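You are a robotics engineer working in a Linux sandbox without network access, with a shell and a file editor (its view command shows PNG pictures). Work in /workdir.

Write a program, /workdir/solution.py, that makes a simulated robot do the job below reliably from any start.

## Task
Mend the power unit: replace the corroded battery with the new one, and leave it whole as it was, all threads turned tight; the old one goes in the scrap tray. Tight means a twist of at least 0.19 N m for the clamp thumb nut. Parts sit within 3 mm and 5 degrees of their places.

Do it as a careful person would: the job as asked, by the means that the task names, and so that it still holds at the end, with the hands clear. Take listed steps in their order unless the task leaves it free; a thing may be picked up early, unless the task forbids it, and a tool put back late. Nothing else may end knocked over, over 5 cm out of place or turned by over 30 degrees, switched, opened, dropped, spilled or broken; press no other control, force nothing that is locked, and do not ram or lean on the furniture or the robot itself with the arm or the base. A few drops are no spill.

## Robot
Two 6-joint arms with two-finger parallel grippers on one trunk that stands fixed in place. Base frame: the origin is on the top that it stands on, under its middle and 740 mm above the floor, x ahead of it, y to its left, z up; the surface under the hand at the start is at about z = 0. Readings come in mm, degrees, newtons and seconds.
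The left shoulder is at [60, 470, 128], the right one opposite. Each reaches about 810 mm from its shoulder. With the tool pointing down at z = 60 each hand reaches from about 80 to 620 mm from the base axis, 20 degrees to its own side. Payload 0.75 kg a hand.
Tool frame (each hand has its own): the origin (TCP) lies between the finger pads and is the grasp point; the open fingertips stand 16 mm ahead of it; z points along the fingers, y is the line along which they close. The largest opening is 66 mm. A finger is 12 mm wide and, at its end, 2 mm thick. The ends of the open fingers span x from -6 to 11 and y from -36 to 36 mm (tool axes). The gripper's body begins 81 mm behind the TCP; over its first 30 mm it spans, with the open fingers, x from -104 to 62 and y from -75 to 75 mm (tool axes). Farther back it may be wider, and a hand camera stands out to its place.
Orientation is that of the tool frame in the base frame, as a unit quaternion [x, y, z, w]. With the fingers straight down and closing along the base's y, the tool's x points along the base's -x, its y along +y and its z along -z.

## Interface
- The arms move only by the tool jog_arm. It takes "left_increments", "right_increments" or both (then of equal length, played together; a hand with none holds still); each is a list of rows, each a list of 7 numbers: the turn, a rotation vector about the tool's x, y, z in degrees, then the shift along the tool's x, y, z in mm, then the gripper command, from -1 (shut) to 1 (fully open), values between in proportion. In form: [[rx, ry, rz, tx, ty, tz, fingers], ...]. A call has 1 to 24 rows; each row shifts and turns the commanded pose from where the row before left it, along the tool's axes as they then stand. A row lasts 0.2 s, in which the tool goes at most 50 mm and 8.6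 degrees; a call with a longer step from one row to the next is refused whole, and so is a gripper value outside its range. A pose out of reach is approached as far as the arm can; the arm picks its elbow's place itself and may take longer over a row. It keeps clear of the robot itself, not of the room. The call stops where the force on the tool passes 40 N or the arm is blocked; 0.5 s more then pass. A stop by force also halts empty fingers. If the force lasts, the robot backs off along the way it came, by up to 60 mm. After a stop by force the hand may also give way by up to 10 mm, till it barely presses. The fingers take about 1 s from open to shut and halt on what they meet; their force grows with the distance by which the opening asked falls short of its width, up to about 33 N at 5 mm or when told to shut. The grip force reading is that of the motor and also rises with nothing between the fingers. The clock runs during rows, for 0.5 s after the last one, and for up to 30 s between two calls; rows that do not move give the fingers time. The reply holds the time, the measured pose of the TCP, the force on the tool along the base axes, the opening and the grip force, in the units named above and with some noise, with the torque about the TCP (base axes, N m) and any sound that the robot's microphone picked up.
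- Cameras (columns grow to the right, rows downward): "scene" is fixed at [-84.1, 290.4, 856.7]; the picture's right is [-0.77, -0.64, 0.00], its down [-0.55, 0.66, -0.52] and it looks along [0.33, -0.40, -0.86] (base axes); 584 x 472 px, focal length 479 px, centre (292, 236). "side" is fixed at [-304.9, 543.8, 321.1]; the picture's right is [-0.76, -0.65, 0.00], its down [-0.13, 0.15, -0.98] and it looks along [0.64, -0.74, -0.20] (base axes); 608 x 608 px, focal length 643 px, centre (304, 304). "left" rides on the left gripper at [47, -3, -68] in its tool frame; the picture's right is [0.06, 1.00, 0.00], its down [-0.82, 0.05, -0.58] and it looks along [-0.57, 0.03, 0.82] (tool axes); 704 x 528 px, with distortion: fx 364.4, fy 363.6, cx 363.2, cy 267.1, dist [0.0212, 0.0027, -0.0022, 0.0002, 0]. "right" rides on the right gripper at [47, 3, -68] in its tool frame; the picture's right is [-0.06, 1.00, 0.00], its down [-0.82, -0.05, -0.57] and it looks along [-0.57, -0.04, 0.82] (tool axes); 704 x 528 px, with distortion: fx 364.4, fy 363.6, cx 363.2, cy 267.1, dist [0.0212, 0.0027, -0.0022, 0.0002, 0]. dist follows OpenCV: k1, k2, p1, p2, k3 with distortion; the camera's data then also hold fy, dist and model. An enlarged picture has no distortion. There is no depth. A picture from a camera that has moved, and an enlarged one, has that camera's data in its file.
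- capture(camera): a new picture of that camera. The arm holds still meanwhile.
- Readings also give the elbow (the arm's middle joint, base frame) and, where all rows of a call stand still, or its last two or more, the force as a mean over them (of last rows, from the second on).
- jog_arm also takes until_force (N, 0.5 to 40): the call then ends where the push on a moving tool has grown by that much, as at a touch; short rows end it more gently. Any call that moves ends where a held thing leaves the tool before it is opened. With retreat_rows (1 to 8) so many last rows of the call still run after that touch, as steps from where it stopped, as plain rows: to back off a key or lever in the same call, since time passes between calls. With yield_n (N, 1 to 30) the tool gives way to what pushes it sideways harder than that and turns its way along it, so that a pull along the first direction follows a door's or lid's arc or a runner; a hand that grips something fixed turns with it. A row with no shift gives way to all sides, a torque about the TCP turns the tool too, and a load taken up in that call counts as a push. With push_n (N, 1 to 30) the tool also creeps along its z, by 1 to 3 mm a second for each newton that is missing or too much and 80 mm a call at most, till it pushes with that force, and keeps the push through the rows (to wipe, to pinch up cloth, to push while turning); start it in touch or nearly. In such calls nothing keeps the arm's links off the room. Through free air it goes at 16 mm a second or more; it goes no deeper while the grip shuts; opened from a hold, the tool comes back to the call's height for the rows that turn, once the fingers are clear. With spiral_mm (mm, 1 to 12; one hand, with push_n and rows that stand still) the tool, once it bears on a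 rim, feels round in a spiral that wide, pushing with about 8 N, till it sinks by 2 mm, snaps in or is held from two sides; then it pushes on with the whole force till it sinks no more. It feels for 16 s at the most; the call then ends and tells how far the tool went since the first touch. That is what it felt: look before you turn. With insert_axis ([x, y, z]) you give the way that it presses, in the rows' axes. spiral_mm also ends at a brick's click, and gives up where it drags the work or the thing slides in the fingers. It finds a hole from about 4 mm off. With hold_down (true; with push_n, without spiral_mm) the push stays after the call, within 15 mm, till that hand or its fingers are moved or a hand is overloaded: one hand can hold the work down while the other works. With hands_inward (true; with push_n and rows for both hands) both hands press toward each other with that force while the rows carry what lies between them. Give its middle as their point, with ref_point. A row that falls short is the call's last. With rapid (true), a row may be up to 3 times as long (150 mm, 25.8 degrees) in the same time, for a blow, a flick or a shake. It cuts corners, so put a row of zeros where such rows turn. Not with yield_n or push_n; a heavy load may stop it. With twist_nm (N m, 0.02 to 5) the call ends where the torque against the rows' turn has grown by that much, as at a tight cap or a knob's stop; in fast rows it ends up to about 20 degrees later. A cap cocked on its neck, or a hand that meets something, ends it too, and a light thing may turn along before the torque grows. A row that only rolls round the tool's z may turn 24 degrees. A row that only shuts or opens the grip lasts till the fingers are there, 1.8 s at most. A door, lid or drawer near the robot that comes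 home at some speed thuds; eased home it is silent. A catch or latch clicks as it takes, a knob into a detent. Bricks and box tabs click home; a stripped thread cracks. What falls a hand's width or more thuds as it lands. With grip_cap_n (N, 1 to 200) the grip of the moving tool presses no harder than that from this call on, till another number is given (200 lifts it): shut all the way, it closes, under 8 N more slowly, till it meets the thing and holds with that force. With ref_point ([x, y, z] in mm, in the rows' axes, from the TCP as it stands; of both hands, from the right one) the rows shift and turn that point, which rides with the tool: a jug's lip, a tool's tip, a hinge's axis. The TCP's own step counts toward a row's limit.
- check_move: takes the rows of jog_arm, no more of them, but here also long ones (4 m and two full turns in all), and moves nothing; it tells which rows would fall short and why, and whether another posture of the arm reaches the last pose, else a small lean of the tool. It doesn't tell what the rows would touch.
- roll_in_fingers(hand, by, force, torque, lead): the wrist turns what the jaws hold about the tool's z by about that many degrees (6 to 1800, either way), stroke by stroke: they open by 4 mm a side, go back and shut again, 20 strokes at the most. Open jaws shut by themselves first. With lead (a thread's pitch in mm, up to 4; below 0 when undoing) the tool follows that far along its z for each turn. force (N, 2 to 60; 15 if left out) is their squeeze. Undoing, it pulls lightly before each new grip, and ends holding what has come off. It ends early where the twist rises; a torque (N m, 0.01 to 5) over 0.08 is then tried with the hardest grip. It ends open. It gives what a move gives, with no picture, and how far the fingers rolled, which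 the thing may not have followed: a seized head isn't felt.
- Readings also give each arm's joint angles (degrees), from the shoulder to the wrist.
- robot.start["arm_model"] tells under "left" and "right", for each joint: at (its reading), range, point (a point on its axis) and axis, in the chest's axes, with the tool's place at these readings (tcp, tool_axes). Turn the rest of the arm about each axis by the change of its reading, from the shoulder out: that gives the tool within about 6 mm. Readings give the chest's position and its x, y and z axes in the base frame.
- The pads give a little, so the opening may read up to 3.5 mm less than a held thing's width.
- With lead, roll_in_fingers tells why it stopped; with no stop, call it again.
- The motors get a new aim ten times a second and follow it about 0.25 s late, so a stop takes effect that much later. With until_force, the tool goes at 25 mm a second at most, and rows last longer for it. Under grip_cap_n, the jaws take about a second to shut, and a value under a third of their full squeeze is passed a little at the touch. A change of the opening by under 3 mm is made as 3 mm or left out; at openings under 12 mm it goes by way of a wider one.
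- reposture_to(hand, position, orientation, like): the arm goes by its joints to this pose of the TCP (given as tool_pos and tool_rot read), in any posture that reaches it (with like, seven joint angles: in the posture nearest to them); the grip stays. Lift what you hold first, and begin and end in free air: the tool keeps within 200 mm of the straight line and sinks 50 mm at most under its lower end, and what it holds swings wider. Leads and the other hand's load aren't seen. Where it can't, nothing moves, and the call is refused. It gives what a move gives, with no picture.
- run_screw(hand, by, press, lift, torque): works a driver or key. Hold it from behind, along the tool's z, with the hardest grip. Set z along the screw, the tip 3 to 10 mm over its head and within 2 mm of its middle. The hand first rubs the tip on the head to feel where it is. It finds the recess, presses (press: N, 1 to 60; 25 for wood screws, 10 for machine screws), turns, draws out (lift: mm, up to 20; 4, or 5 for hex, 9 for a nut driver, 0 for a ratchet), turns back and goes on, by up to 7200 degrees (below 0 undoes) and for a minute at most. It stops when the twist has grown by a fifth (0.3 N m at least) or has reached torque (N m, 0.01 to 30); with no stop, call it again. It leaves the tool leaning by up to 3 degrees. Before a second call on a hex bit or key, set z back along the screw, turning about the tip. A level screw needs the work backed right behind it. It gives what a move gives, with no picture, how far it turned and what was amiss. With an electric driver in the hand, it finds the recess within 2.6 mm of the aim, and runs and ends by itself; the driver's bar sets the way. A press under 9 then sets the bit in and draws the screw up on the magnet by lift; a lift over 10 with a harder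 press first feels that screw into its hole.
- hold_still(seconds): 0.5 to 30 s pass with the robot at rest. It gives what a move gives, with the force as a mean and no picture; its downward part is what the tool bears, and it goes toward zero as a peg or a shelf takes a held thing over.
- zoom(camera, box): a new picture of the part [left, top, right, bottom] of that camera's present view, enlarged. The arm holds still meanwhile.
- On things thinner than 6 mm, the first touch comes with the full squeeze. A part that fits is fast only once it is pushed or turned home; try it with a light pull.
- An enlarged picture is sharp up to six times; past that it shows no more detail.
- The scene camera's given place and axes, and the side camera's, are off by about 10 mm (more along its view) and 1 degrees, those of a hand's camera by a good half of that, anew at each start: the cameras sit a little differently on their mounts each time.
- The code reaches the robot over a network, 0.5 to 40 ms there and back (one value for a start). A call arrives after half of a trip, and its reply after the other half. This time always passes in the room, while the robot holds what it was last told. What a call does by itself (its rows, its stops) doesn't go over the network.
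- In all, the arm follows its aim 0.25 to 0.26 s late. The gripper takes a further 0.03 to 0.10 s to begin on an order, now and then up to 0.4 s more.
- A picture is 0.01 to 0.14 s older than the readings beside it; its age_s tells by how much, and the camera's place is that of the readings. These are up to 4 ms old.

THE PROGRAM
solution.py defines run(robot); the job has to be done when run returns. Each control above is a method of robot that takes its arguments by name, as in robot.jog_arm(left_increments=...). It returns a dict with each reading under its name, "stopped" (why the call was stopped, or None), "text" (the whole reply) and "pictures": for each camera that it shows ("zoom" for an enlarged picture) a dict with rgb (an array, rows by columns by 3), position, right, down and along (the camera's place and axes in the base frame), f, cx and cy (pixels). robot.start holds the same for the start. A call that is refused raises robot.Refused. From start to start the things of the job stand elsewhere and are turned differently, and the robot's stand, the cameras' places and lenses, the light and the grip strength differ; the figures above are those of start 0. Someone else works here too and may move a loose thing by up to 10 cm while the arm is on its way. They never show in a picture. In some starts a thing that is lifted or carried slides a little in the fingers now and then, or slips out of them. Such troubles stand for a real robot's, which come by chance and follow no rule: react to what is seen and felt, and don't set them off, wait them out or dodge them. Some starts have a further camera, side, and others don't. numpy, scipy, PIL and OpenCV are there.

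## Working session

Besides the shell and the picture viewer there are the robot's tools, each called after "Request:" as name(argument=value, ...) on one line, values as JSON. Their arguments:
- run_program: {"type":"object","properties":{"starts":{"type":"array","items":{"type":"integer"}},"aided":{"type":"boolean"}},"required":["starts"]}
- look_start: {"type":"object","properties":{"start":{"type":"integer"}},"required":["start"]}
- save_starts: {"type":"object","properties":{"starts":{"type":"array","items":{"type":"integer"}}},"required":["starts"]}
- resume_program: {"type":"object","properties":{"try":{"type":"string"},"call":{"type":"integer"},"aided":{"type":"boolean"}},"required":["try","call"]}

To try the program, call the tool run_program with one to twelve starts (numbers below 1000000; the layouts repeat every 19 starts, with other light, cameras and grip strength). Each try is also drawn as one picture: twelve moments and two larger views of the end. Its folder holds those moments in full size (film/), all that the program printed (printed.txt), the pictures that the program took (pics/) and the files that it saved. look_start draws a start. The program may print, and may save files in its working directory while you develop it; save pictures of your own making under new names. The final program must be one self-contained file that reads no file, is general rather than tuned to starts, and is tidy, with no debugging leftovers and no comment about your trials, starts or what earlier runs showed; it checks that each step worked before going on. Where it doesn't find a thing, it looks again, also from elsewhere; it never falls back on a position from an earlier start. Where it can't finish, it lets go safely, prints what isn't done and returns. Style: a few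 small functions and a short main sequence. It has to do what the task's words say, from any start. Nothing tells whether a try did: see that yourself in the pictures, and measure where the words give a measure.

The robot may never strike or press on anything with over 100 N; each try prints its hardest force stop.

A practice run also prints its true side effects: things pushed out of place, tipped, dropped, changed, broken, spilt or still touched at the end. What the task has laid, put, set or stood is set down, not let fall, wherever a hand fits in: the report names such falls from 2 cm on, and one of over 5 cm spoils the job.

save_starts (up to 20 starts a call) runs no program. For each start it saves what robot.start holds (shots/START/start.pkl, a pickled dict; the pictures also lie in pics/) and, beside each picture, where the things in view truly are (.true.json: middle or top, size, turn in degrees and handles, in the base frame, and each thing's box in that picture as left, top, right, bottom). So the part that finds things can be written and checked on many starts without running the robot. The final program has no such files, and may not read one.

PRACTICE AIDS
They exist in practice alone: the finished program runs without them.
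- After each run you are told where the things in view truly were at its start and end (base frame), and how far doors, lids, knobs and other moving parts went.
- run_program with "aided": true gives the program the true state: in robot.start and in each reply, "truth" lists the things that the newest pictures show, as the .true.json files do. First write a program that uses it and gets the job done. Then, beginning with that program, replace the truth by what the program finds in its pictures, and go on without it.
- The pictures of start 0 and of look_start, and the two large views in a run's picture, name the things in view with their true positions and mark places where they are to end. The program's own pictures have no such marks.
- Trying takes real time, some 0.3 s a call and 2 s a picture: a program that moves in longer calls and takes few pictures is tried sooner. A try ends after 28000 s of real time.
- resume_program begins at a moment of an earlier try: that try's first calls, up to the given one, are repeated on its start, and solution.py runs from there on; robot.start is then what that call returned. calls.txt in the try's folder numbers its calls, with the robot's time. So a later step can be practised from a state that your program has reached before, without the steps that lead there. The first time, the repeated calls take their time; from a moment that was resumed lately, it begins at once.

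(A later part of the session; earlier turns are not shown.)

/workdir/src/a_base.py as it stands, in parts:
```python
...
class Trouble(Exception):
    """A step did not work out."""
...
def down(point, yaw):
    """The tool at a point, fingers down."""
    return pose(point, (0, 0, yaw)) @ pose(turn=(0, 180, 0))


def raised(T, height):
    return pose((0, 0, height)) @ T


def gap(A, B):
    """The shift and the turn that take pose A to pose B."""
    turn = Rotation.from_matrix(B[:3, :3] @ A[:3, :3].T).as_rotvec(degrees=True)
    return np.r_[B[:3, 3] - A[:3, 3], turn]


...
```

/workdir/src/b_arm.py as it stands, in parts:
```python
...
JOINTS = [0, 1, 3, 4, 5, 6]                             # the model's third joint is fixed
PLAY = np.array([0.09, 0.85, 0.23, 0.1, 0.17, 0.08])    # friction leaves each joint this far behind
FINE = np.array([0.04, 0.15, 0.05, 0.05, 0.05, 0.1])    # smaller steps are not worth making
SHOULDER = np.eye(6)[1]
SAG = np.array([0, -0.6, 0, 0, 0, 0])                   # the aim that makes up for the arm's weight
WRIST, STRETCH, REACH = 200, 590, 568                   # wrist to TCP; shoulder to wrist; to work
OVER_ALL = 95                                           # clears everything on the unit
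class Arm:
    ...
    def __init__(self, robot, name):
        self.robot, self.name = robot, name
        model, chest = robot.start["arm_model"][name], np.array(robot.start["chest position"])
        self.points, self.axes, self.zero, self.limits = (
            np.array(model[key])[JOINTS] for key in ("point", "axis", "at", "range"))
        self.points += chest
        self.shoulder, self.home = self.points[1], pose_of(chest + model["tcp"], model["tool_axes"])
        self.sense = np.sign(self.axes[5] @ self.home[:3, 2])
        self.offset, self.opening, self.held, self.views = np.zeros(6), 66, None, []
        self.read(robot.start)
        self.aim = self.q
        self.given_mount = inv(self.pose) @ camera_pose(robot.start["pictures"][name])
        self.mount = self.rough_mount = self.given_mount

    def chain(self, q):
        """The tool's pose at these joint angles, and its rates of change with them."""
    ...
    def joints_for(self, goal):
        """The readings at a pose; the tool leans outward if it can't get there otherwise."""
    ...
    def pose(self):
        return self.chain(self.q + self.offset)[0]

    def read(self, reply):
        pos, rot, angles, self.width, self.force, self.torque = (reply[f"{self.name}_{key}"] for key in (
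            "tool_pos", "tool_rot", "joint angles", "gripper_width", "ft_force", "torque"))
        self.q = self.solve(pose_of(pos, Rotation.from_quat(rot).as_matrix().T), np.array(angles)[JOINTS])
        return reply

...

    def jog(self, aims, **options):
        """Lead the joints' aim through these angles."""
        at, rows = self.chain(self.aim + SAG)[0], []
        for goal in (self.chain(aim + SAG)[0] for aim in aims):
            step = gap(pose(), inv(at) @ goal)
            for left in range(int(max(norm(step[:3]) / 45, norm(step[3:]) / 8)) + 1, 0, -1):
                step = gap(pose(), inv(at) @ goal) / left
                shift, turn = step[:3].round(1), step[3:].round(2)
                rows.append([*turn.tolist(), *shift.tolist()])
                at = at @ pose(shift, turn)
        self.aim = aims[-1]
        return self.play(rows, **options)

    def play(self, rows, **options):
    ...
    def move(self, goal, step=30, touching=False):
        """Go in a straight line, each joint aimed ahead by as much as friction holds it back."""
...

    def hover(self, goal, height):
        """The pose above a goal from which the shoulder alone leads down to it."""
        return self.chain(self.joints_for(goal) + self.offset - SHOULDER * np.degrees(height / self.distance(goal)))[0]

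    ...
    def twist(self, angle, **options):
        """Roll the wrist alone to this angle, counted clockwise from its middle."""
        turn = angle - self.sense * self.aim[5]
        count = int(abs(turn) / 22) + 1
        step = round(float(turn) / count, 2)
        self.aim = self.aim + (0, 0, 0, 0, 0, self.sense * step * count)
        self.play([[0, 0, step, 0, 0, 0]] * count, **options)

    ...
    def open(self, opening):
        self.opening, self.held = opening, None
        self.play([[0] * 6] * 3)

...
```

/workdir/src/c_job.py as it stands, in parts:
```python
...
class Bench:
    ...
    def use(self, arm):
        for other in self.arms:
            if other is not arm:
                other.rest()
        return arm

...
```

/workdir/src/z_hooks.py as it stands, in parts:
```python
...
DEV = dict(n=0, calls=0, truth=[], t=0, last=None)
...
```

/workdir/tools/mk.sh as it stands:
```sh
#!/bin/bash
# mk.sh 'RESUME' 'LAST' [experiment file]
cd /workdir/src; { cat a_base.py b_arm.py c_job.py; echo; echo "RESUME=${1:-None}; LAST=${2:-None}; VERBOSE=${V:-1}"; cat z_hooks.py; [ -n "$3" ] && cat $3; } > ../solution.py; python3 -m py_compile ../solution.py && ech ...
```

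Request:
run_program(starts=[1], aided=true)

```text
start 1: the program ran to its end; ended at 140 s after 111 calls; force stops 0; side effects: none; picture: runs/054_start1/film.png
truly, at the start (base frame, mm): new battery middle [435.0, 88.0, 28.0], turned 110.0 degrees; battery clamp bar middle [263.0, -80.0, 64.0], turned -90.0 degrees; clamp thumb nut middle [263.0, -12.0, 75.0], turned -90.0 degrees; clamp thumb nut middle [263.0, -148.0, 75.0], turned -90.0 degrees; battery connector middle [292.0, -80.0, 72.0], turned -90.0 degrees; corroded battery middle [263.0, -80.0, 35.0], turned -90.0 degrees; scrap tray top [301.0, -340.0, 4.0], turned -90.0 degrees; lock power unit middle [291.0, -50.0, 39.0], turned -90.0 degrees; scrap tray middle [301.0, -340.0, 15.0], turned -90.0 degrees; leaflet middle [643.0, -8.0, 133.0], turned -89.0 degrees
truly, at the end (base frame, mm): new battery middle [435.0, 88.0, 28.0], turned 110.0 degrees; battery clamp bar middle [263.0, -80.0, 64.0], turned -90.0 degrees; clamp thumb nut middle [263.0, -12.0, 75.0], turned -90.0 degrees; clamp thumb nut middle [263.0, -148.0, 75.0], turned -90.0 degrees; battery connector middle [292.0, -80.0, 72.0], turned -90.0 degrees; corroded battery middle [263.0, -80.0, 35.0], turned -90.0 degrees; scrap tray top [301.0, -340.0, 4.0], turned -90.0 degrees; lock power unit middle [291.0, -50.0, 39.0], turned -90.0 degrees; scrap tray middle [301.0, -340.0, 15.0], turned -90.0 degrees; leaflet middle [643.0, -8.0, 133.0], turned -89.0 degrees
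0.11 -0.29] [220.20 -99.60 204.70]
15rows 97.7 [-0.05 -0.46 -0.24  0.11 -0.13 -0.29] [220.30 -99.30 204.50]
move12 100.6 [ 0.02 -0.52 -1.06  0.19  0.28 -0.02] [220.80 -96.20 149.10]
row    101.3 [ 0.04 -0.52 -0.98  0.19  0.21  0.00] [220.60 -96.20 148.70]
row    102.0 [ 0.10 -0.50 -0.95  0.19  0.16  0.05] [220.30 -96.00 148.40]
row    102.7 [ 0.13 -0.42 -1.00  0.14  0.23  0.10] [220.20 -96.00 148.10]
row    103.4 [ 0.16 -0.37 -1.03  0.09  0.32  0.14] [220.10 -96.10 147.90]
row    104.1 [ 0.15 -0.36 -1.03  0.09  0.30  0.13] [220.20 -96.10 147.80]
row    104.9 [ 0.14 -0.37 -0.98  0.09  0.26  0.12] [220.20 -96.20 147.60]
15rows 108.4 [ 0.17 -0.43 -0.72  0.09  0.06  0.15] [219.80 -96.60 146.70]
move12 111.3 [ 0.32  1.38  0.30  0.12 -0.50  0.08] [218.40 -96.90 188.70]
row    112.0 [ 0.33  1.39  0.12  0.12 -0.33  0.09] [218.40 -96.80 189.60]
row    112.7 [ 0.36  1.29  0.16  0.06 -0.44  0.13] [218.40 -96.70 190.00]
row    113.4 [ 0.34  1.33  0.10  0.06 -0.40  0.11] [218.60 -96.60 190.10]
row    114.1 [ 0.33  1.27  0.12  0.11 -0.47  0.09] [218.60 -96.50 190.40]
row    114.8 [ 0.31  1.29  0.01  0.11 -0.39  0.07] [218.80 -96.40 190.80]
row    115.5 [ 0.29  1.24  0.03  0.15 -0.45  0.05] [218.80 -96.30 191.10]
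15rows 119.1 [ 0.31  1.14 -0.11  0.09 -0.37  0.08] [218.90 -96.20 192.50]
move12 122.0 [ 0.61  1.48 -1.00  0.26  0.03  0.58] [ 218.50 -152.80  196.10]
row    122.7 [ 0.60  1.42 -0.93  0.26  0.02  0.57] [ 218.40 -153.10  196.10]
row    123.4 [ 0.59  1.41 -0.90  0.26 -0.00  0.56] [ 218.40 -153.20  196.00]
row    124.1 [ 0.58  1.40 -0.86  0.26 -0.02  0.56] [ 218.40 -153.30  195.90]
row    124.8 [ 0.58  1.38 -0.84  0.26 -0.03  0.55] [ 218.40 -153.40  195.90]
row    125.5 [ 0.57  1.36 -0.82  0.26 -0.03  0.54] [ 218.40 -153.50  195.90]
row    126.3 [ 0.56  1.34 -0.80  0.26 -0.03  0.53] [ 218.40 -153.60  195.90]
15rows 129.8 [ 0.54  1.25 -0.71  0.26 -0.03  0.51] [ 218.30 -154.10  196.00]
move12 132.7 [ 0.15 -0.44 -0.07  0.06 -0.21  0.03] [219.00 -99.10 203.50]
row    133.4 [ 0.14 -0.46 -0.07  0.11 -0.30  0.02] [219.00 -98.80 203.60]
row    134.1 [ 0.15 -0.44 -0.11  0.11 -0.28  0.03] [219.00 -98.70 203.70]
row    134.8 [ 0.13 -0.41 -0.19  0.11 -0.23  0.01] [219.20 -98.60 203.90]
row    135.5 [ 0.14 -0.39 -0.23  0.11 -0.20  0.02] [219.20 -98.50 204.00]
row    136.2 [ 0.14 -0.38 -0.27  0.11 -0.18  0.02] [219.20 -98.40 204.10]
row    137.0 [ 0.15 -0.36 -0.32  0.11 -0.15  0.03] [219.20 -98.30 204.20]
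15rows 140.5 [ 0.17 -0.33 -0.35  0.15 -0.25  0.05] [219.10 -97.70 204.20]
```

```bash
cd /workdir; cat runs/054_start1/printed.txt
```

```text
move2  11.0 [ 0.25 -0.28 -1.35 -0.02  0.50  0.25] [220.20 -95.20 148.90]
row    11.7 [ 0.24 -0.25 -1.08  0.09  0.25  0.10] [219.80 -95.40 147.30]
row    12.4 [ 0.25 -0.26 -1.01  0.09  0.18  0.11] [219.70 -95.50 147.00]
row    13.1 [ 0.26 -0.26 -0.97  0.09  0.15  0.12] [219.60 -95.50 146.80]
row    13.8 [ 0.28 -0.18 -1.04  0.05  0.24  0.16] [219.60 -95.50 146.60]
row    14.5 [ 0.29 -0.20 -0.97  0.05  0.20  0.16] [219.50 -95.60 146.40]
row    15.2 [ 0.30 -0.20 -0.95  0.05  0.18  0.18] [219.40 -95.60 146.30]
15rows 18.7 [ 0.35 -0.19 -0.79 -0.00  0.11  0.24] [219.00 -96.00 145.40]
move2  19.6 [ 0.48  1.33  0.28  0.02 -0.47  0.13] [217.70 -96.70 189.20]
row    20.3 [ 0.47  1.24  0.10  0.02 -0.22  0.13] [217.60 -97.00 190.70]
row    21.1 [ 0.48  1.25  0.01  0.02 -0.14  0.13] [217.60 -96.90 191.10]
row    21.8 [ 0.46  1.20  0.07  0.06 -0.24  0.11] [217.60 -96.80 191.20]
row    22.5 [ 0.45  1.22 -0.02  0.06 -0.18  0.11] [217.70 -96.70 191.50]
row    23.2 [ 0.50  1.17  0.03 -0.04 -0.22  0.16] [217.70 -96.80 191.60]
row    23.9 [ 0.47  1.12  0.04  0.00 -0.28  0.13] [217.80 -96.70 191.90]
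15rows 27.4 [ 0.36  1.10 -0.20  0.15 -0.08  0.12] [218.10 -96.60 193.30]
move2  28.3 [ 0.34  1.52 -0.83  0.15 -0.22  0.21] [ 220.40 -153.50  195.00]
row    29.0 [ 0.36  1.08 -0.16  0.05 -0.51  0.24] [ 219.60 -155.60  194.20]
row    29.7 [ 0.36  1.04 -0.09  0.05 -0.54  0.24] [ 219.50 -155.80  194.10]
row    30.4 [ 0.35  1.03 -0.07  0.05 -0.54  0.23] [ 219.50 -155.90  194.10]
row    31.2 [ 0.34  1.01 -0.05  0.05 -0.54  0.22] [ 219.50 -156.00  194.10]
row    31.9 [ 0.34  0.99 -0.03  0.05 -0.55  0.33] [ 219.50 -156.10  194.10]
row    32.6 [ 0.34  0.99 -0.03  0.05 -0.55  0.33] [ 219.50 -156.10  194.10]
15rows 36.1 [ 0.26  0.94 -0.07  0.15 -0.41  0.25] [ 219.40 -156.50  194.60]
move2  37.0 [-0.29 -0.85  0.33  0.07 -0.21 -0.41] [ 221.00 -102.20  204.20]
row    37.7 [-0.20 -0.57 -0.16  0.07  0.00 -0.31] [ 221.00 -100.60  204.80]
row    38.5 [-0.19 -0.53 -0.22  0.07  0.03 -0.30] [ 221.00 -100.40  204.90]
row    39.1 [-0.20 -0.59 -0.17  0.11 -0.07 -0.32] [ 221.00 -100.30  205.00]
row    39.9 [-0.20 -0.57 -0.21  0.11 -0.05 -0.32] [ 221.00 -100.20  205.10]
row    40.6 [-0.19 -0.53 -0.28  0.11 -0.02 -0.31] [ 221.00 -100.00  205.20]
row    41.3 [-0.18 -0.52 -0.32  0.11  0.01 -0.30] [221.00 -99.90 205.30]
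15rows 44.8 [-0.16 -0.45 -0.47  0.11  0.09 -0.39] [221.00 -99.50 205.60]
move2  45.7 [-0.09 -0.02 -1.75  0.15  0.58 -0.12] [222.60 -94.40 149.10]
hold   47.2 [-0.09 -0.05 -1.39  0.15  0.26 -0.13] [222.40 -94.90 147.50]
hold   48.7 [-0.08 -0.08 -1.27  0.15  0.17 -0.11] [222.20 -95.10 147.10]
hold   50.2 [-0.05  0.01 -1.35  0.10  0.25 -0.07] [222.20 -95.00 146.80]
row    51.0 [-0.04  0.02 -1.31  0.10  0.21 -0.06] [222.10 -95.00 146.60]
row    51.7 [-0.04  0.01 -1.26  0.10  0.17 -0.07] [222.10 -95.10 146.40]
row    52.4 [-0.03  0.00 -1.24  0.10  0.15 -0.05] [222.00 -95.10 146.30]
row    53.1 [-0.05 -0.00 -1.21  0.10  0.13 -0.19] [222.10 -95.20 146.20]
row    53.8 [-0.01  0.06 -1.28  0.05  0.24 -0.14] [222.00 -95.20 146.10]
row    54.5 [-0.02  0.05 -1.23  0.05  0.20 -0.15] [222.00 -95.30 145.90]
15rows 58.0 [ 0.03  0.02 -1.11  0.05  0.11 -0.10] [221.60 -95.40 145.50]
move2  58.9 [ 0.22  1.59  0.01  0.12 -0.43  0.21] [219.50 -96.20 188.70]
hold   60.4 [ 0.22  1.56 -0.35  0.12 -0.04  0.10] [219.50 -96.20 190.80]
hold   62.0 [ 0.26  1.52 -0.47  0.06 -0.02  0.14] [219.60 -95.80 191.70]
hold   63.5 [ 0.26  1.47 -0.49  0.11 -0.07  0.14] [219.50 -95.60 192.10]
row    64.2 [ 0.28  1.48 -0.55  0.11 -0.01  0.16] [219.40 -95.50 192.40]
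row    64.9 [ 0.26  1.41 -0.49  0.15 -0.10  0.13] [219.40 -95.50 192.60]
row    65.6 [ 0.26  1.42 -0.56  0.15 -0.04  0.14] [219.40 -95.40 192.90]
row    66.3 [ 0.26  1.42 -0.60  0.15 -0.00  0.14] [219.40 -95.40 193.10]
row    67.0 [ 0.24  1.36 -0.56  0.20 -0.09  0.12] [219.40 -95.30 193.30]
row    67.7 [ 0.24  1.34 -0.57  0.20 -0.06  0.11] [219.40 -95.40 193.50]
15rows 71.2 [ 0.31  1.32 -0.78  0.09  0.12  0.19] [219.30 -95.20 194.70]
move2  72.1 [ 0.51  1.26 -0.76  0.20 -0.14  0.49] [ 218.90 -153.70  196.20]
hold   73.7 [ 0.52  1.14 -0.50  0.10 -0.08  0.51] [ 218.50 -155.10  195.60]
hold   75.2 [ 0.52  1.10 -0.45  0.10 -0.09  0.51] [ 218.40 -155.30  195.60]
hold   76.7 [ 0.48  1.00 -0.33  0.15 -0.21  0.46] [ 218.40 -155.50  195.60]
row    77.4 [ 0.47  0.98 -0.31  0.15 -0.21  0.46] [ 218.40 -155.60  195.60]
row    78.1 [ 0.45  0.94 -0.24  0.15 -0.24  0.44] [ 218.40 -155.90  195.50]
row    78.8 [ 0.44  0.92 -0.22  0.15 -0.24  0.43] [ 218.40 -156.00  195.50]
row    79.5 [ 0.44  0.92 -0.22  0.15 -0.24  0.43] [ 218.40 -156.00  195.50]
row    80.2 [ 0.44  0.90 -0.21  0.15 -0.23  0.42] [ 218.40 -156.10  195.60]
row    80.9 [ 0.43  0.88 -0.19  0.15 -0.23  0.41] [ 218.40 -156.20  195.60]
15rows 84.5 [ 0.42  0.85 -0.19  0.15 -0.20  0.40] [ 218.40 -156.40  195.80]
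move2  85.4 [-0.16 -0.88  0.49  0.11 -0.44 -0.28] [ 220.10 -101.60  203.60]
hold   86.9 [-0.13 -0.64  0.12  0.11 -0.30 -0.25] [ 220.40 -100.40  203.90]
hold   88.4 [-0.12 -0.61  0.02  0.11 -0.23 -0.24] [ 220.40 -100.20  204.20]
hold   89.9 [-0.10 -0.55 -0.07  0.11 -0.20 -0.22] [220.40 -99.90 204.30]
row    90.6 [-0.07 -0.57 -0.09  0.11 -0.17 -0.20] [220.20 -99.90 204.50]
row    91.3 [-0.07 -0.57 -0.09  0.11 -0.17 -0.20] [220.20 -99.90 204.50]
row    92.0 [-0.07 -0.55 -0.13  0.11 -0.14 -0.19] [220.20 -99.80 204.60]
row    92.7 [-0.06 -0.54 -0.16  0.11 -0.13 -0.30] [220.20 -99.70 204.60]
row    93.5 [-0.06 -0.52 -0.18  0.11 -0.13 -0.29] [220.20 -99.60 204.60]
row    94.2 [-0.06 -0.52 -0.20  0.11 -0.11 -0.29] [220.20 -99.60 204.70]
15rows 97.7 [-0.05 -0.46 -0.24  0.11 -0.13 -0.29] [220.30 -99.30 204.50]
move12 100.6 [ 0.02 -0.52 -1.06  0.19  0.28 -0.02] [220.80 -96.20 149.10]
row    101.3 [ 0.04 -0.52 -0.98  0.19  0.21  0.00] [220.60 -96.20 148.70]
row    102.0 [ 0.10 -0.50 -0.95  0.19  0.16  0.05] [220.30 -96.00 148.40]
row    102.7 [ 0.13 -0.42 -1.00  0.14  0.23  0.10] [220.20 -96.00 148.10]
row    103.4 [ 0.16 -0.37 -1.03  0.09  0.32  0.14] [220.10 -96.10 147.90]
row    104.1 [ 0.15 -0.36 -1.03  0.09  0.30  0.13] [220.20 -96.10 147.80]
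row    104.9 [ 0.14 -0.37 -0.98  0.09  0.26  0.12] [220.20 -96.20 147.60]
15rows 108.4 [ 0.17 -0.43 -0.72  0.09  0.06  0.15] [219.80 -96.60 146.70]
move12 111.3 [ 0.32  1.38  0.30  0.12 -0.50  0.08] [218.40 -96.90 188.70]
row    112.0 [ 0.33  1.39  0.12  0.12 -0.33  0.09] [218.40 -96.80 189.60]
row    112.7 [ 0.36  1.29  0.16  0.06 -0.44  0.13] [218.40 -96.70 190.00]
row    113.4 [ 0.34  1.33  0.10  0.06 -0.40  0.11] [218.60 -96.60 190.10]
row    114.1 [ 0.33  1.27  0.12  0.11 -0.47  0.09] [218.60 -96.50 190.40]
row    114.8 [ 0.31  1.29  0.01  0.11 -0.39  0.07] [218.80 -96.40 190.80]
row    115.5 [ 0.29  1.24  0.03  0.15 -0.45  0.05] [218.80 -96.30 191.10]
15rows 119.1 [ 0.31  1.14 -0.11  0.09 -0.37  0.08] [218.90 -96.20 192.50]
move12 122.0 [ 0.61  1.48 -1.00  0.26  0.03  0.58] [ 218.50 -152.80  196.10]
row    122.7 [ 0.60  1.42 -0.93  0.26  0.02  0.57] [ 218.40 -153.10  196.10]
row    123.4 [ 0.59  1.41 -0.90  0.26 -0.00  0.56] [ 218.40 -153.20  196.00]
row    124.1 [ 0.58  1.40 -0.86  0.26 -0.02  0.56] [ 218.40 -153.30  195.90]
row    124.8 [ 0.58  1.38 -0.84  0.26 -0.03  0.55] [ 218.40 -153.40  195.90]
row    125.5 [ 0.57  1.36 -0.82  0.26 -0.03  0.54] [ 218.40 -153.50  195.90]
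row    126.3 [ 0.56  1.34 -0.80  0.26 -0.03  0.53] [ 218.40 -153.60  195.90]
15rows 129.8 [ 0.54  1.25 -0.71  0.26 -0.03  0.51] [ 218.30 -154.10  196.00]
move12 132.7 [ 0.15 -0.44 -0.07  0.06 -0.21  0.03] [219.00 -99.10 203.50]
row    133.4 [ 0.14 -0.46 -0.07  0.11 -0.30  0.02] [219.00 -98.80 203.60]
row    134.1 [ 0.15 -0.44 -0.11  0.11 -0.28  0.03] [219.00 -98.70 203.70]
row    134.8 [ 0.13 -0.41 -0.19  0.11 -0.23  0.01] [219.20 -98.60 203.90]
row    135.5 [ 0.14 -0.39 -0.23  0.11 -0.20  0.02] [219.20 -98.50 204.00]
row    136.2 [ 0.14 -0.38 -0.27  0.11 -0.18  0.02] [219.20 -98.40 204.10]
row    137.0 [ 0.15 -0.36 -0.32  0.11 -0.15  0.03] [219.20 -98.30 204.20]
15rows 140.5 [ 0.17 -0.33 -0.35  0.15 -0.25  0.05] [219.10 -97.70 204.20]
```

```bash
cd /workdir/src && cat > x3.py <<'EOF'
def experiment(bench):
    np.set_printoptions(precision=2, suppress=True, linewidth=220, sign=' ', floatmode='fixed')
    bench.use(bench.arms[0]); arm = bench.arms[0]
    arm.move(down((220, -100, 200), 0)); arm.move(down((220, -100, 150), 0))
    def degauss(): g = arm.aim.copy(); arm.jog([g + PLAY * a * (-1) ** i for i, a in enumerate(np.linspace(1.8, 0.4, 11)) for _ in range(2)] + [g])
    def note(tag): print('%-6s' % tag, DEV['t'], arm.q - arm.aim, gap(p0, arm.pose))
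    degauss(); arm.read(arm.robot.hold_still(seconds=20)); p0 = arm.pose
    for k in range(5): arm.play([[0] * 6] * 5); note('zero')
    for k in range(14): arm.play([[0, 0, 0, 0.1 * (-1) ** k, 0, 0]] + [[0] * 6] * 4); note('0.1mm')
    for k in range(14): arm.play([[0, 0, 1 * (-1) ** k, 0, 0, 0]] + [[0] * 6] * 4); note('1deg')
    for k in range(14): arm.play([[0, 0, 20 * (-1) ** k, 0, 0, 0]] + [[0] * 6] * 4); note('20deg')
    for k in range(14): arm.play([[0, 0, 0, 10, 0, 0], [0, 0, 0, -10, 0, 0]] + [[0] * 6] * 8); note('10mm')
    for k in range(5): arm.play([[0] * 6] * 10); note('zero')
EOF
cd .. && tools/mk.sh None None x3.py
```

```text
built
```

Request:
run_program(starts=[1], aided=true)

```text
start 1: the program ran to its end; ended at 151 s after 71 calls; force stops 0; side effects: none; picture: runs/055_start1/film.png
truly, at the start (base frame, mm): new battery middle [435.0, 88.0, 28.0], turned 110.0 degrees; battery clamp bar middle [263.0, -80.0, 64.0], turned -90.0 degrees; clamp thumb nut middle [263.0, -12.0, 75.0], turned -90.0 degrees; clamp thumb nut middle [263.0, -148.0, 75.0], turned -90.0 degrees; battery connector middle [292.0, -80.0, 72.0], turned -90.0 degrees; corroded battery middle [263.0, -80.0, 35.0], turned -90.0 degrees; scrap tray top [301.0, -340.0, 4.0], turned -90.0 degrees; lock power unit middle [291.0, -50.0, 39.0], turned -90.0 degrees; scrap tray middle [301.0, -340.0, 15.0], turned -90.0 degrees; leaflet middle [643.0, -8.0, 133.0], turned -89.0 degrees
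truly, at the end (base frame, mm): new battery middle [435.0, 88.0, 28.0], turned 110.0 degrees; battery clamp bar middle [263.0, -80.0, 64.0], turned -90.0 degrees; clamp thumb nut middle [263.0, -12.0, 75.0], turned -90.0 degrees; clamp thumb nut middle [263.0, -148.0, 75.0], turned -90.0 degrees; battery connector middle [292.0, -80.0, 72.0], turned -90.0 degrees; corroded battery middle [263.0, -80.0, 35.0], turned -90.0 degrees; scrap tray top [301.0, -340.0, 4.0], turned -90.0 degrees; lock power unit middle [291.0, -50.0, 39.0], turned -90.0 degrees; scrap tray middle [301.0, -340.0, 15.0], turned -90.0 degrees; leaflet middle [643.0, -8.0, 133.0], turned -89.0 degrees
0 [ 0.33  0.34  0.98  0.10 -1.04  0.64] [ 1.30  0.10  0.50 -0.00 -0.23 -0.23]
20deg  92.5 [ 0.41  0.30  0.97  0.17 -0.91 20.28] [  0.40  -0.00   0.80  -0.20  -0.30 -19.81]
20deg  94.0 [ 0.37  0.28  1.02  0.12 -0.77  0.57] [ 0.50 -0.80  0.70 -0.23 -0.11 -0.11]
20deg  95.5 [ 0.38  0.29  1.00  0.25 -0.78 19.90] [  0.10  -0.50   0.80  -0.32  -0.19 -19.47]
20deg  97.0 [ 0.33  0.29  0.94  0.23 -0.64  0.39] [ 0.40 -0.80  1.10 -0.23  0.00  0.00]
20deg  98.5 [ 0.28  0.28  0.89  0.37 -0.64 19.64] [  0.40  -0.60   1.40  -0.31  -0.07 -19.34]
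20deg  100.0 [ 0.28  0.28  0.85  0.38 -0.61  0.41] [ 0.40 -0.50  1.60 -0.11  0.11 -0.11]
20deg  101.5 [ 0.27  0.31  0.79  0.37 -0.57 19.77] [  0.50  -0.40   1.70  -0.32  -0.07 -19.47]
20deg  103.0 [ 0.31  0.27  0.82  0.27 -0.62  0.24] [ 0.60 -0.40  1.80 -0.11  0.00  0.12]
10mm   105.6 [ 0.33  0.25  1.07  0.38 -0.80  0.01] [-0.10 -0.70  0.70 -0.11  0.12  0.34]
10mm   108.1 [ 0.31  0.23  1.32  0.33 -0.92 -0.00] [-0.10 -1.50 -0.40 -0.23  0.12  0.34]
10mm   110.6 [ 0.42  0.25  1.37  0.33 -0.99  0.10] [-0.80 -1.20 -0.80 -0.23  0.12  0.34]
10mm   113.1 [ 0.41  0.21  1.34  0.38 -1.03  0.09] [-0.80 -0.90 -0.40 -0.11  0.12  0.34]
10mm   115.6 [ 0.22  0.21  1.29  0.38 -0.97 -0.11] [ 0.50 -1.40 -0.10 -0.11  0.12  0.34]
10mm   118.1 [ 0.20  0.15  1.26  0.31 -1.04 -0.10] [ 0.90 -1.20  0.40  0.00  0.00  0.34]
10mm   120.6 [ 0.35  0.21  1.18  0.32 -1.02  0.04] [ 0.10 -0.50  0.40  0.00  0.00  0.34]
10mm   123.1 [ 0.47  0.13  1.06  0.32 -0.82  0.28] [-0.80 -0.30  1.60  0.00  0.00  0.23]
10mm   125.6 [ 0.30  0.18  0.96  0.32 -0.78 -0.01] [ 0.50 -0.50  1.70  0.00  0.00  0.34]
10mm   128.2 [ 0.32  0.18  1.01  0.42 -0.77 -0.01] [-0.10 -0.50  1.50  0.00  0.12  0.34]
10mm   130.7 [ 0.38  0.18  0.99  0.42 -0.75  0.05] [-0.50 -0.30  1.60  0.00  0.12  0.34]
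10mm   133.2 [ 0.25  0.20  0.98  0.42 -0.76 -0.08] [ 0.40 -0.60  1.50  0.00  0.12  0.34]
10mm   135.7 [ 0.43  0.23  1.16  0.38 -0.87  0.22] [-0.80 -0.60  0.40 -0.11  0.12  0.23]
10mm   138.2 [ 0.35  0.20  1.13  0.32 -0.95  0.04] [ 0.10 -0.50  0.80  0.00  0.00  0.34]
zero   140.7 [ 0.28  0.20  1.04  0.36 -0.97 -0.04] [ 0.60 -0.20  1.20  0.12  0.00  0.34]
zero   143.2 [ 0.33  0.16  0.99  0.25 -0.93  0.04] [ 0.60 -0.10  1.70  0.12 -0.11  0.34]
zero   145.7 [ 0.33  0.18  0.93  0.25 -0.89  0.03] [ 0.70 -0.00  1.90  0.12 -0.11  0.34]
zero   148.2 [ 0.34  0.21  0.87  0.25 -0.86  0.04] [ 0.70  0.20  2.00  0.12 -0.11  0.34]
zero   150.7 [ 0.32  0.21  0.85  0.25 -0.84  0.03] [ 0.80  0.20  2.10  0.12 -0.11  0.34]
```

```bash
cd /workdir; cat runs/055_start1/printed.txt
```

```text
zero   33.6 [ 0.39  0.31  1.13  0.32 -1.06  0.42] [ 0.00  0.00  0.00  0.00  0.00  0.00]
zero   35.1 [ 0.39  0.31  1.13  0.32 -1.06  0.42] [ 0.00  0.00  0.00  0.00  0.00  0.00]
zero   36.6 [ 0.39  0.32  1.10  0.32 -1.06  0.43] [ 0.00  0.10 -0.00 -0.00 -0.00  0.00]
zero   38.1 [ 0.39  0.32  1.10  0.32 -1.06  0.43] [ 0.00  0.10 -0.00 -0.00 -0.00  0.00]
zero   39.6 [ 0.39  0.32  1.10  0.32 -1.06  0.43] [ 0.00  0.10 -0.00 -0.00 -0.00  0.00]
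0.1mm  41.1 [ 0.39  0.32  1.09  0.32 -1.04  0.43] [-0.00  0.10  0.10  0.00 -0.00  0.00]
0.1mm  42.6 [ 0.39  0.32  1.09  0.32 -1.04  0.43] [-0.00  0.10  0.10  0.00 -0.00  0.00]
0.1mm  44.2 [ 0.39  0.30  1.10  0.36 -1.13  0.41] [-0.00  0.40  0.20  0.11 -0.00 -0.00]
0.1mm  45.7 [ 0.39  0.29  1.08  0.36 -1.11  0.41] [-0.00  0.40  0.30  0.11 -0.00 -0.00]
0.1mm  47.2 [ 0.39  0.29  1.07  0.36 -1.10  0.41] [-0.00  0.40  0.40  0.11 -0.00 -0.00]
0.1mm  48.7 [ 0.41  0.34  0.94  0.32 -0.91  0.44] [ 0.00  0.40  0.70 -0.00 -0.00 -0.00]
0.1mm  50.2 [ 0.38  0.29  0.97  0.36 -1.00  0.40] [ 0.10  0.50  0.90  0.11 -0.00 -0.00]
0.1mm  51.7 [ 0.37  0.31  0.91  0.36 -0.95  0.40] [ 0.20  0.60  1.10  0.11 -0.00 -0.00]
0.1mm  53.2 [ 0.35  0.30  0.92  0.36 -0.95  0.38] [ 0.30  0.50  1.10  0.11 -0.00 -0.00]
0.1mm  54.7 [ 0.35  0.28  0.95  0.36 -0.96  0.37] [ 0.30  0.40  1.10  0.11 -0.00 -0.00]
0.1mm  56.2 [ 0.35  0.29  0.96  0.36 -0.98  0.37] [ 0.30  0.40  1.00  0.11 -0.00 -0.00]
0.1mm  57.8 [ 0.34  0.27  0.98  0.36 -0.99  0.37] [ 0.30  0.30  1.00  0.11 -0.00 -0.00]
0.1mm  59.3 [ 0.32  0.26  1.00  0.36 -0.99  0.35] [ 0.40  0.20  1.00  0.11 -0.00 -0.00]
0.1mm  60.8 [ 0.32  0.26  1.00  0.36 -0.99  0.35] [ 0.40  0.20  1.00  0.11 -0.00 -0.00]
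1deg   62.3 [ 0.34  0.32  0.88  0.28 -0.72  1.30] [ 0.40 -0.20  1.20 -0.12 -0.00 -0.92]
1deg   63.8 [ 0.34  0.26  0.94  0.32 -0.83  0.26] [ 0.30 -0.10  1.30  0.00  0.00  0.11]
1deg   65.3 [ 0.41  0.29  0.86  0.12 -0.61  1.29] [ 0.30 -0.50  1.50 -0.23 -0.12 -0.80]
1deg   66.8 [ 0.37  0.27  0.85  0.27 -0.64  0.18] [ 0.20 -0.30  1.70 -0.11  0.00  0.23]
1deg   68.3 [ 0.40  0.31  0.71  0.19 -0.34  1.04] [ 0.10 -0.70  2.10 -0.35 -0.00 -0.57]
1deg   69.8 [ 0.34  0.31  0.67  0.34 -0.36  0.60] [ 0.10 -0.40  2.30 -0.23  0.11 -0.23]
1deg   71.3 [ 0.32  0.28  0.71  0.28 -0.52  1.16] [ 0.60 -0.20  2.30 -0.12 -0.00 -0.80]
1deg   72.8 [ 0.29  0.31  0.73  0.38 -0.52  0.20] [ 0.40 -0.20  2.00 -0.11  0.12  0.11]
1deg   74.4 [ 0.31  0.26  0.80  0.28 -0.58  1.15] [ 0.60 -0.40  2.00 -0.12 -0.00 -0.80]
1deg   75.9 [ 0.33  0.25  0.80  0.16 -0.61  0.52] [ 0.80 -0.40  2.10 -0.12 -0.11 -0.11]
1deg   77.4 [ 0.28  0.26  0.81  0.26 -0.86  1.35] [ 1.20  0.30  1.90  0.11 -0.12 -1.03]
1deg   78.9 [ 0.37  0.28  0.81  0.10 -0.81  0.80] [ 1.00  0.20  1.80 -0.00 -0.23 -0.34]
1deg   80.4 [ 0.40  0.28  0.81  0.11 -0.81  1.40] [ 0.80  0.30  1.80 -0.00 -0.23 -0.92]
1deg   81.9 [ 0.40  0.28  0.81  0.15 -0.91  0.59] [ 0.80  0.70  1.80  0.11 -0.23 -0.11]
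20deg  83.4 [ 0.39  0.32  0.75  0.08 -0.84 20.40] [  1.10   0.60   1.80  -0.09  -0.42 -19.92]
20deg  84.9 [ 0.42  0.27  0.82  0.04 -0.96  0.86] [ 1.10  0.70  1.80  0.11 -0.35 -0.34]
20deg  86.5 [ 0.30  0.32  0.74  0.19 -0.80 20.28] [  1.30   0.40   1.90  -0.09  -0.30 -19.92]
20deg  88.0 [ 0.31  0.30  0.82  0.10 -0.84  0.85] [ 1.40  0.10  1.60 -0.00 -0.23 -0.46]
20deg  89.5 [ 0.36  0.31  1.01 -0.01 -1.22 19.94] [  1.60   0.50   0.60   0.03  -0.53 -19.47]
20deg  91.0 [ 0.33  0.34  0.98  0.10 -1.04  0.64] [ 1.30  0.10  0.50 -0.00 -0.23 -0.23]
20deg  92.5 [ 0.41  0.30  0.97  0.17 -0.91 20.28] [  0.40  -0.00   0.80  -0.20  -0.30 -19.81]
20deg  94.0 [ 0.37  0.28  1.02  0.12 -0.77  0.57] [ 0.50 -0.80  0.70 -0.23 -0.11 -0.11]
20deg  95.5 [ 0.38  0.29  1.00  0.25 -0.78 19.90] [  0.10  -0.50   0.80  -0.32  -0.19 -19.47]
20deg  97.0 [ 0.33  0.29  0.94  0.23 -0.64  0.39] [ 0.40 -0.80  1.10 -0.23  0.00  0.00]
20deg  98.5 [ 0.28  0.28  0.89  0.37 -0.64 19.64] [  0.40  -0.60   1.40  -0.31  -0.07 -19.34]
20deg  100.0 [ 0.28  0.28  0.85  0.38 -0.61  0.41] [ 0.40 -0.50  1.60 -0.11  0.11 -0.11]
20deg  101.5 [ 0.27  0.31  0.79  0.37 -0.57 19.77] [  0.50  -0.40   1.70  -0.32  -0.07 -19.47]
20deg  103.0 [ 0.31  0.27  0.82  0.27 -0.62  0.24] [ 0.60 -0.40  1.80 -0.11  0.00  0.12]
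10mm   105.6 [ 0.33  0.25  1.07  0.38 -0.80  0.01] [-0.10 -0.70  0.70 -0.11  0.12  0.34]
10mm   108.1 [ 0.31  0.23  1.32  0.33 -0.92 -0.00] [-0.10 -1.50 -0.40 -0.23  0.12  0.34]
10mm   110.6 [ 0.42  0.25  1.37  0.33 -0.99  0.10] [-0.80 -1.20 -0.80 -0.23  0.12  0.34]
10mm   113.1 [ 0.41  0.21  1.34  0.38 -1.03  0.09] [-0.80 -0.90 -0.40 -0.11  0.12  0.34]
10mm   115.6 [ 0.22  0.21  1.29  0.38 -0.97 -0.11] [ 0.50 -1.40 -0.10 -0.11  0.12  0.34]
10mm   118.1 [ 0.20  0.15  1.26  0.31 -1.04 -0.10] [ 0.90 -1.20  0.40  0.00  0.00  0.34]
10mm   120.6 [ 0.35  0.21  1.18  0.32 -1.02  0.04] [ 0.10 -0.50  0.40  0.00  0.00  0.34]
10mm   123.1 [ 0.47  0.13  1.06  0.32 -0.82  0.28] [-0.80 -0.30  1.60  0.00  0.00  0.23]
10mm   125.6 [ 0.30  0.18  0.96  0.32 -0.78 -0.01] [ 0.50 -0.50  1.70  0.00  0.00  0.34]
10mm   128.2 [ 0.32  0.18  1.01  0.42 -0.77 -0.01] [-0.10 -0.50  1.50  0.00  0.12  0.34]
10mm   130.7 [ 0.38  0.18  0.99  0.42 -0.75  0.05] [-0.50 -0.30  1.60  0.00  0.12  0.34]
10mm   133.2 [ 0.25  0.20  0.98  0.42 -0.76 -0.08] [ 0.40 -0.60  1.50  0.00  0.12  0.34]
10mm   135.7 [ 0.43  0.23  1.16  0.38 -0.87  0.22] [-0.80 -0.60  0.40 -0.11  0.12  0.23]
10mm   138.2 [ 0.35  0.20  1.13  0.32 -0.95  0.04] [ 0.10 -0.50  0.80  0.00  0.00  0.34]
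zero   140.7 [ 0.28  0.20  1.04  0.36 -0.97 -0.04] [ 0.60 -0.20  1.20  0.12  0.00  0.34]
zero   143.2 [ 0.33  0.16  0.99  0.25 -0.93  0.04] [ 0.60 -0.10  1.70  0.12 -0.11  0.34]
zero   145.7 [ 0.33  0.18  0.93  0.25 -0.89  0.03] [ 0.70 -0.00  1.90  0.12 -0.11  0.34]
zero   148.2 [ 0.34  0.21  0.87  0.25 -0.86  0.04] [ 0.70  0.20  2.00  0.12 -0.11  0.34]
zero   150.7 [ 0.32  0.21  0.85  0.25 -0.84  0.03] [ 0.80  0.20  2.10  0.12 -0.11  0.34]
```

```bash
cd /workdir/src && python3 - <<'EOF'
b = open('b_arm.py').read()
b = b.replace('''PLAY = np.array([0.09, 0.85, 0.23, 0.1, 0.17, 0.08])    # friction leaves each joint this far behind
FINE = np.array([0.04, 0.15, 0.05, 0.05, 0.05, 0.1])    # smaller steps are not worth making
SHOULDER = np.eye(6)[1]
SAG = np.array([0, -0.6, 0, 0, 0, 0])                   # the aim that makes up for the arm's weight
''', '''LAG = np.array([0.2, 0.9, 0.45, 0.1, 0.2, 0.2])         # friction leaves each joint about this far behind
FINE = np.array([0.04, 0.1, 0.06, 0.08, 0.08, 0.2])     # smaller steps are not worth making
SHOULDER = np.eye(6)[1]
''')
b = b.replace('''        self.aim = self.q
        self.given''', '''        self.aim, self.sag, self.lag, self.went = self.q, np.zeros(6), LAG, np.zeros(6)
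        self.given''')
a, z = b.index('    def jog('), b.index('    def hover(')
b = b[:a] + '''    def jog(self, aims, wait=0):
        """Lead the joints' aim through these angles, then wait for so many rows."""
        at, rows = self.chain(self.aim)[0], []
        for goal in (self.chain(aim)[0] for aim in aims):
            step = gap(pose(), inv(at) @ goal)
            for left in range(int(max(norm(step[:3]) / 45, norm(step[3:]) / 8)) + 1, 0, -1):
                step = gap(pose(), inv(at) @ goal) / left
                rows.append([*step[3:].round(3).tolist(), *step[:3].round(2).tolist()])
                at = at @ pose(rows[-1][3:], rows[-1][:3])
        self.aim = aims[-1]
        return self.play(rows + [[0] * 6] * wait)

    def play(self, rows, **options):
        rows, heard = [[*row, float(self.opening / 33 - 1)] for row in rows], ""
        for first in range(0, len(rows), 24):
            reply = self.read(self.robot.jog_arm(**{self.name + "_increments": rows[first:first + 24]},
                                                 **options))
            heard += reply["text"]
            if reply["stopped"]:
                self.aim = self.q
                raise Trouble(reply["stopped"])
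        return heard

    def ease(self):
        """Aim where the joints are, so that they neither push nor creep on."""
        self.jog([self.q - self.sag])

    def move(self, goal, step=30, touching=False):
        """Go in a straight line, each joint aimed ahead by as much as friction holds it back."""
        start, way = self.pose[:3, 3], self.joints_for(goal) - self.q
        count, path = int(max(norm(goal[:3, 3] - start) / step, abs(way).max() / 7)) + 1, [self.q]
        for part in np.arange(1, count + 1) / count:
            T = self.chain(self.q + self.offset + part * way)[0]
            T[:3, 3] = start + part * (goal[:3, 3] - start)
            path.append(self.joints_for(T))
        going = np.sign(np.diff(path, axis=0)) * (abs(way) > FINE)
        heard = self.jog(path[1:] - self.sag + going * self.lag, wait=1 if touching else 3)
        if not touching:
            self.learn(going[-1], self.q - path[-1])
        return heard

    def learn(self, going, miss):
        """Put a miss down to sag or, in a joint that has turned back, to friction as well."""
        turned = going * self.went < 0
        self.sag = np.clip(self.sag + miss * abs(going) * np.where(turned, 0.5, 0.8), -2.5, 2.5)
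        self.lag = np.clip(self.lag - 0.2 * miss * going * turned, LAG / 3, LAG * 2)
        self.went = np.where(going, going, self.went)

    def settle(self, goal, within=0.5):
        """Move and correct, till the tool is within so many mm sideways and as many degrees."""
        for _ in range(12):
            if norm(gap(self.pose, goal) * (1, 1, 0.4, 0.7, 0.7, 0.7)) < within:
                break
            self.move(goal, step=10)
        self.ease()

''' + b[z:]
open('b_arm.py', 'w').write(b)
EOF
cat > x3.py <<'EOF'
def experiment(bench):
    np.set_printoptions(precision=2, suppress=True, linewidth=220, sign=' ', floatmode='fixed')
    rng = np.random.default_rng(1)
    for arm, y in zip(bench.arms, (-100, 30)):
        bench.use(arm)
        for k in range(8):
            g = down((rng.uniform(150, 280), y + rng.uniform(-60, 60), 130), rng.uniform(-90, 90))
            arm.move(raised(g, 50)); print(' far', gap(g, arm.pose)[:3] - (0, 0, 50)); arm.settle(g, 0.6); p = arm.pose
            arm.twist(-165); a = gap(p, arm.pose)[:3]; arm.twist(165); print('      drift', a, gap(p, arm.pose)[:3], 'sag', arm.sag, 'lag', arm.lag)
EOF
cd .. && tools/mk.sh None None x3.py
```

```text
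built
```

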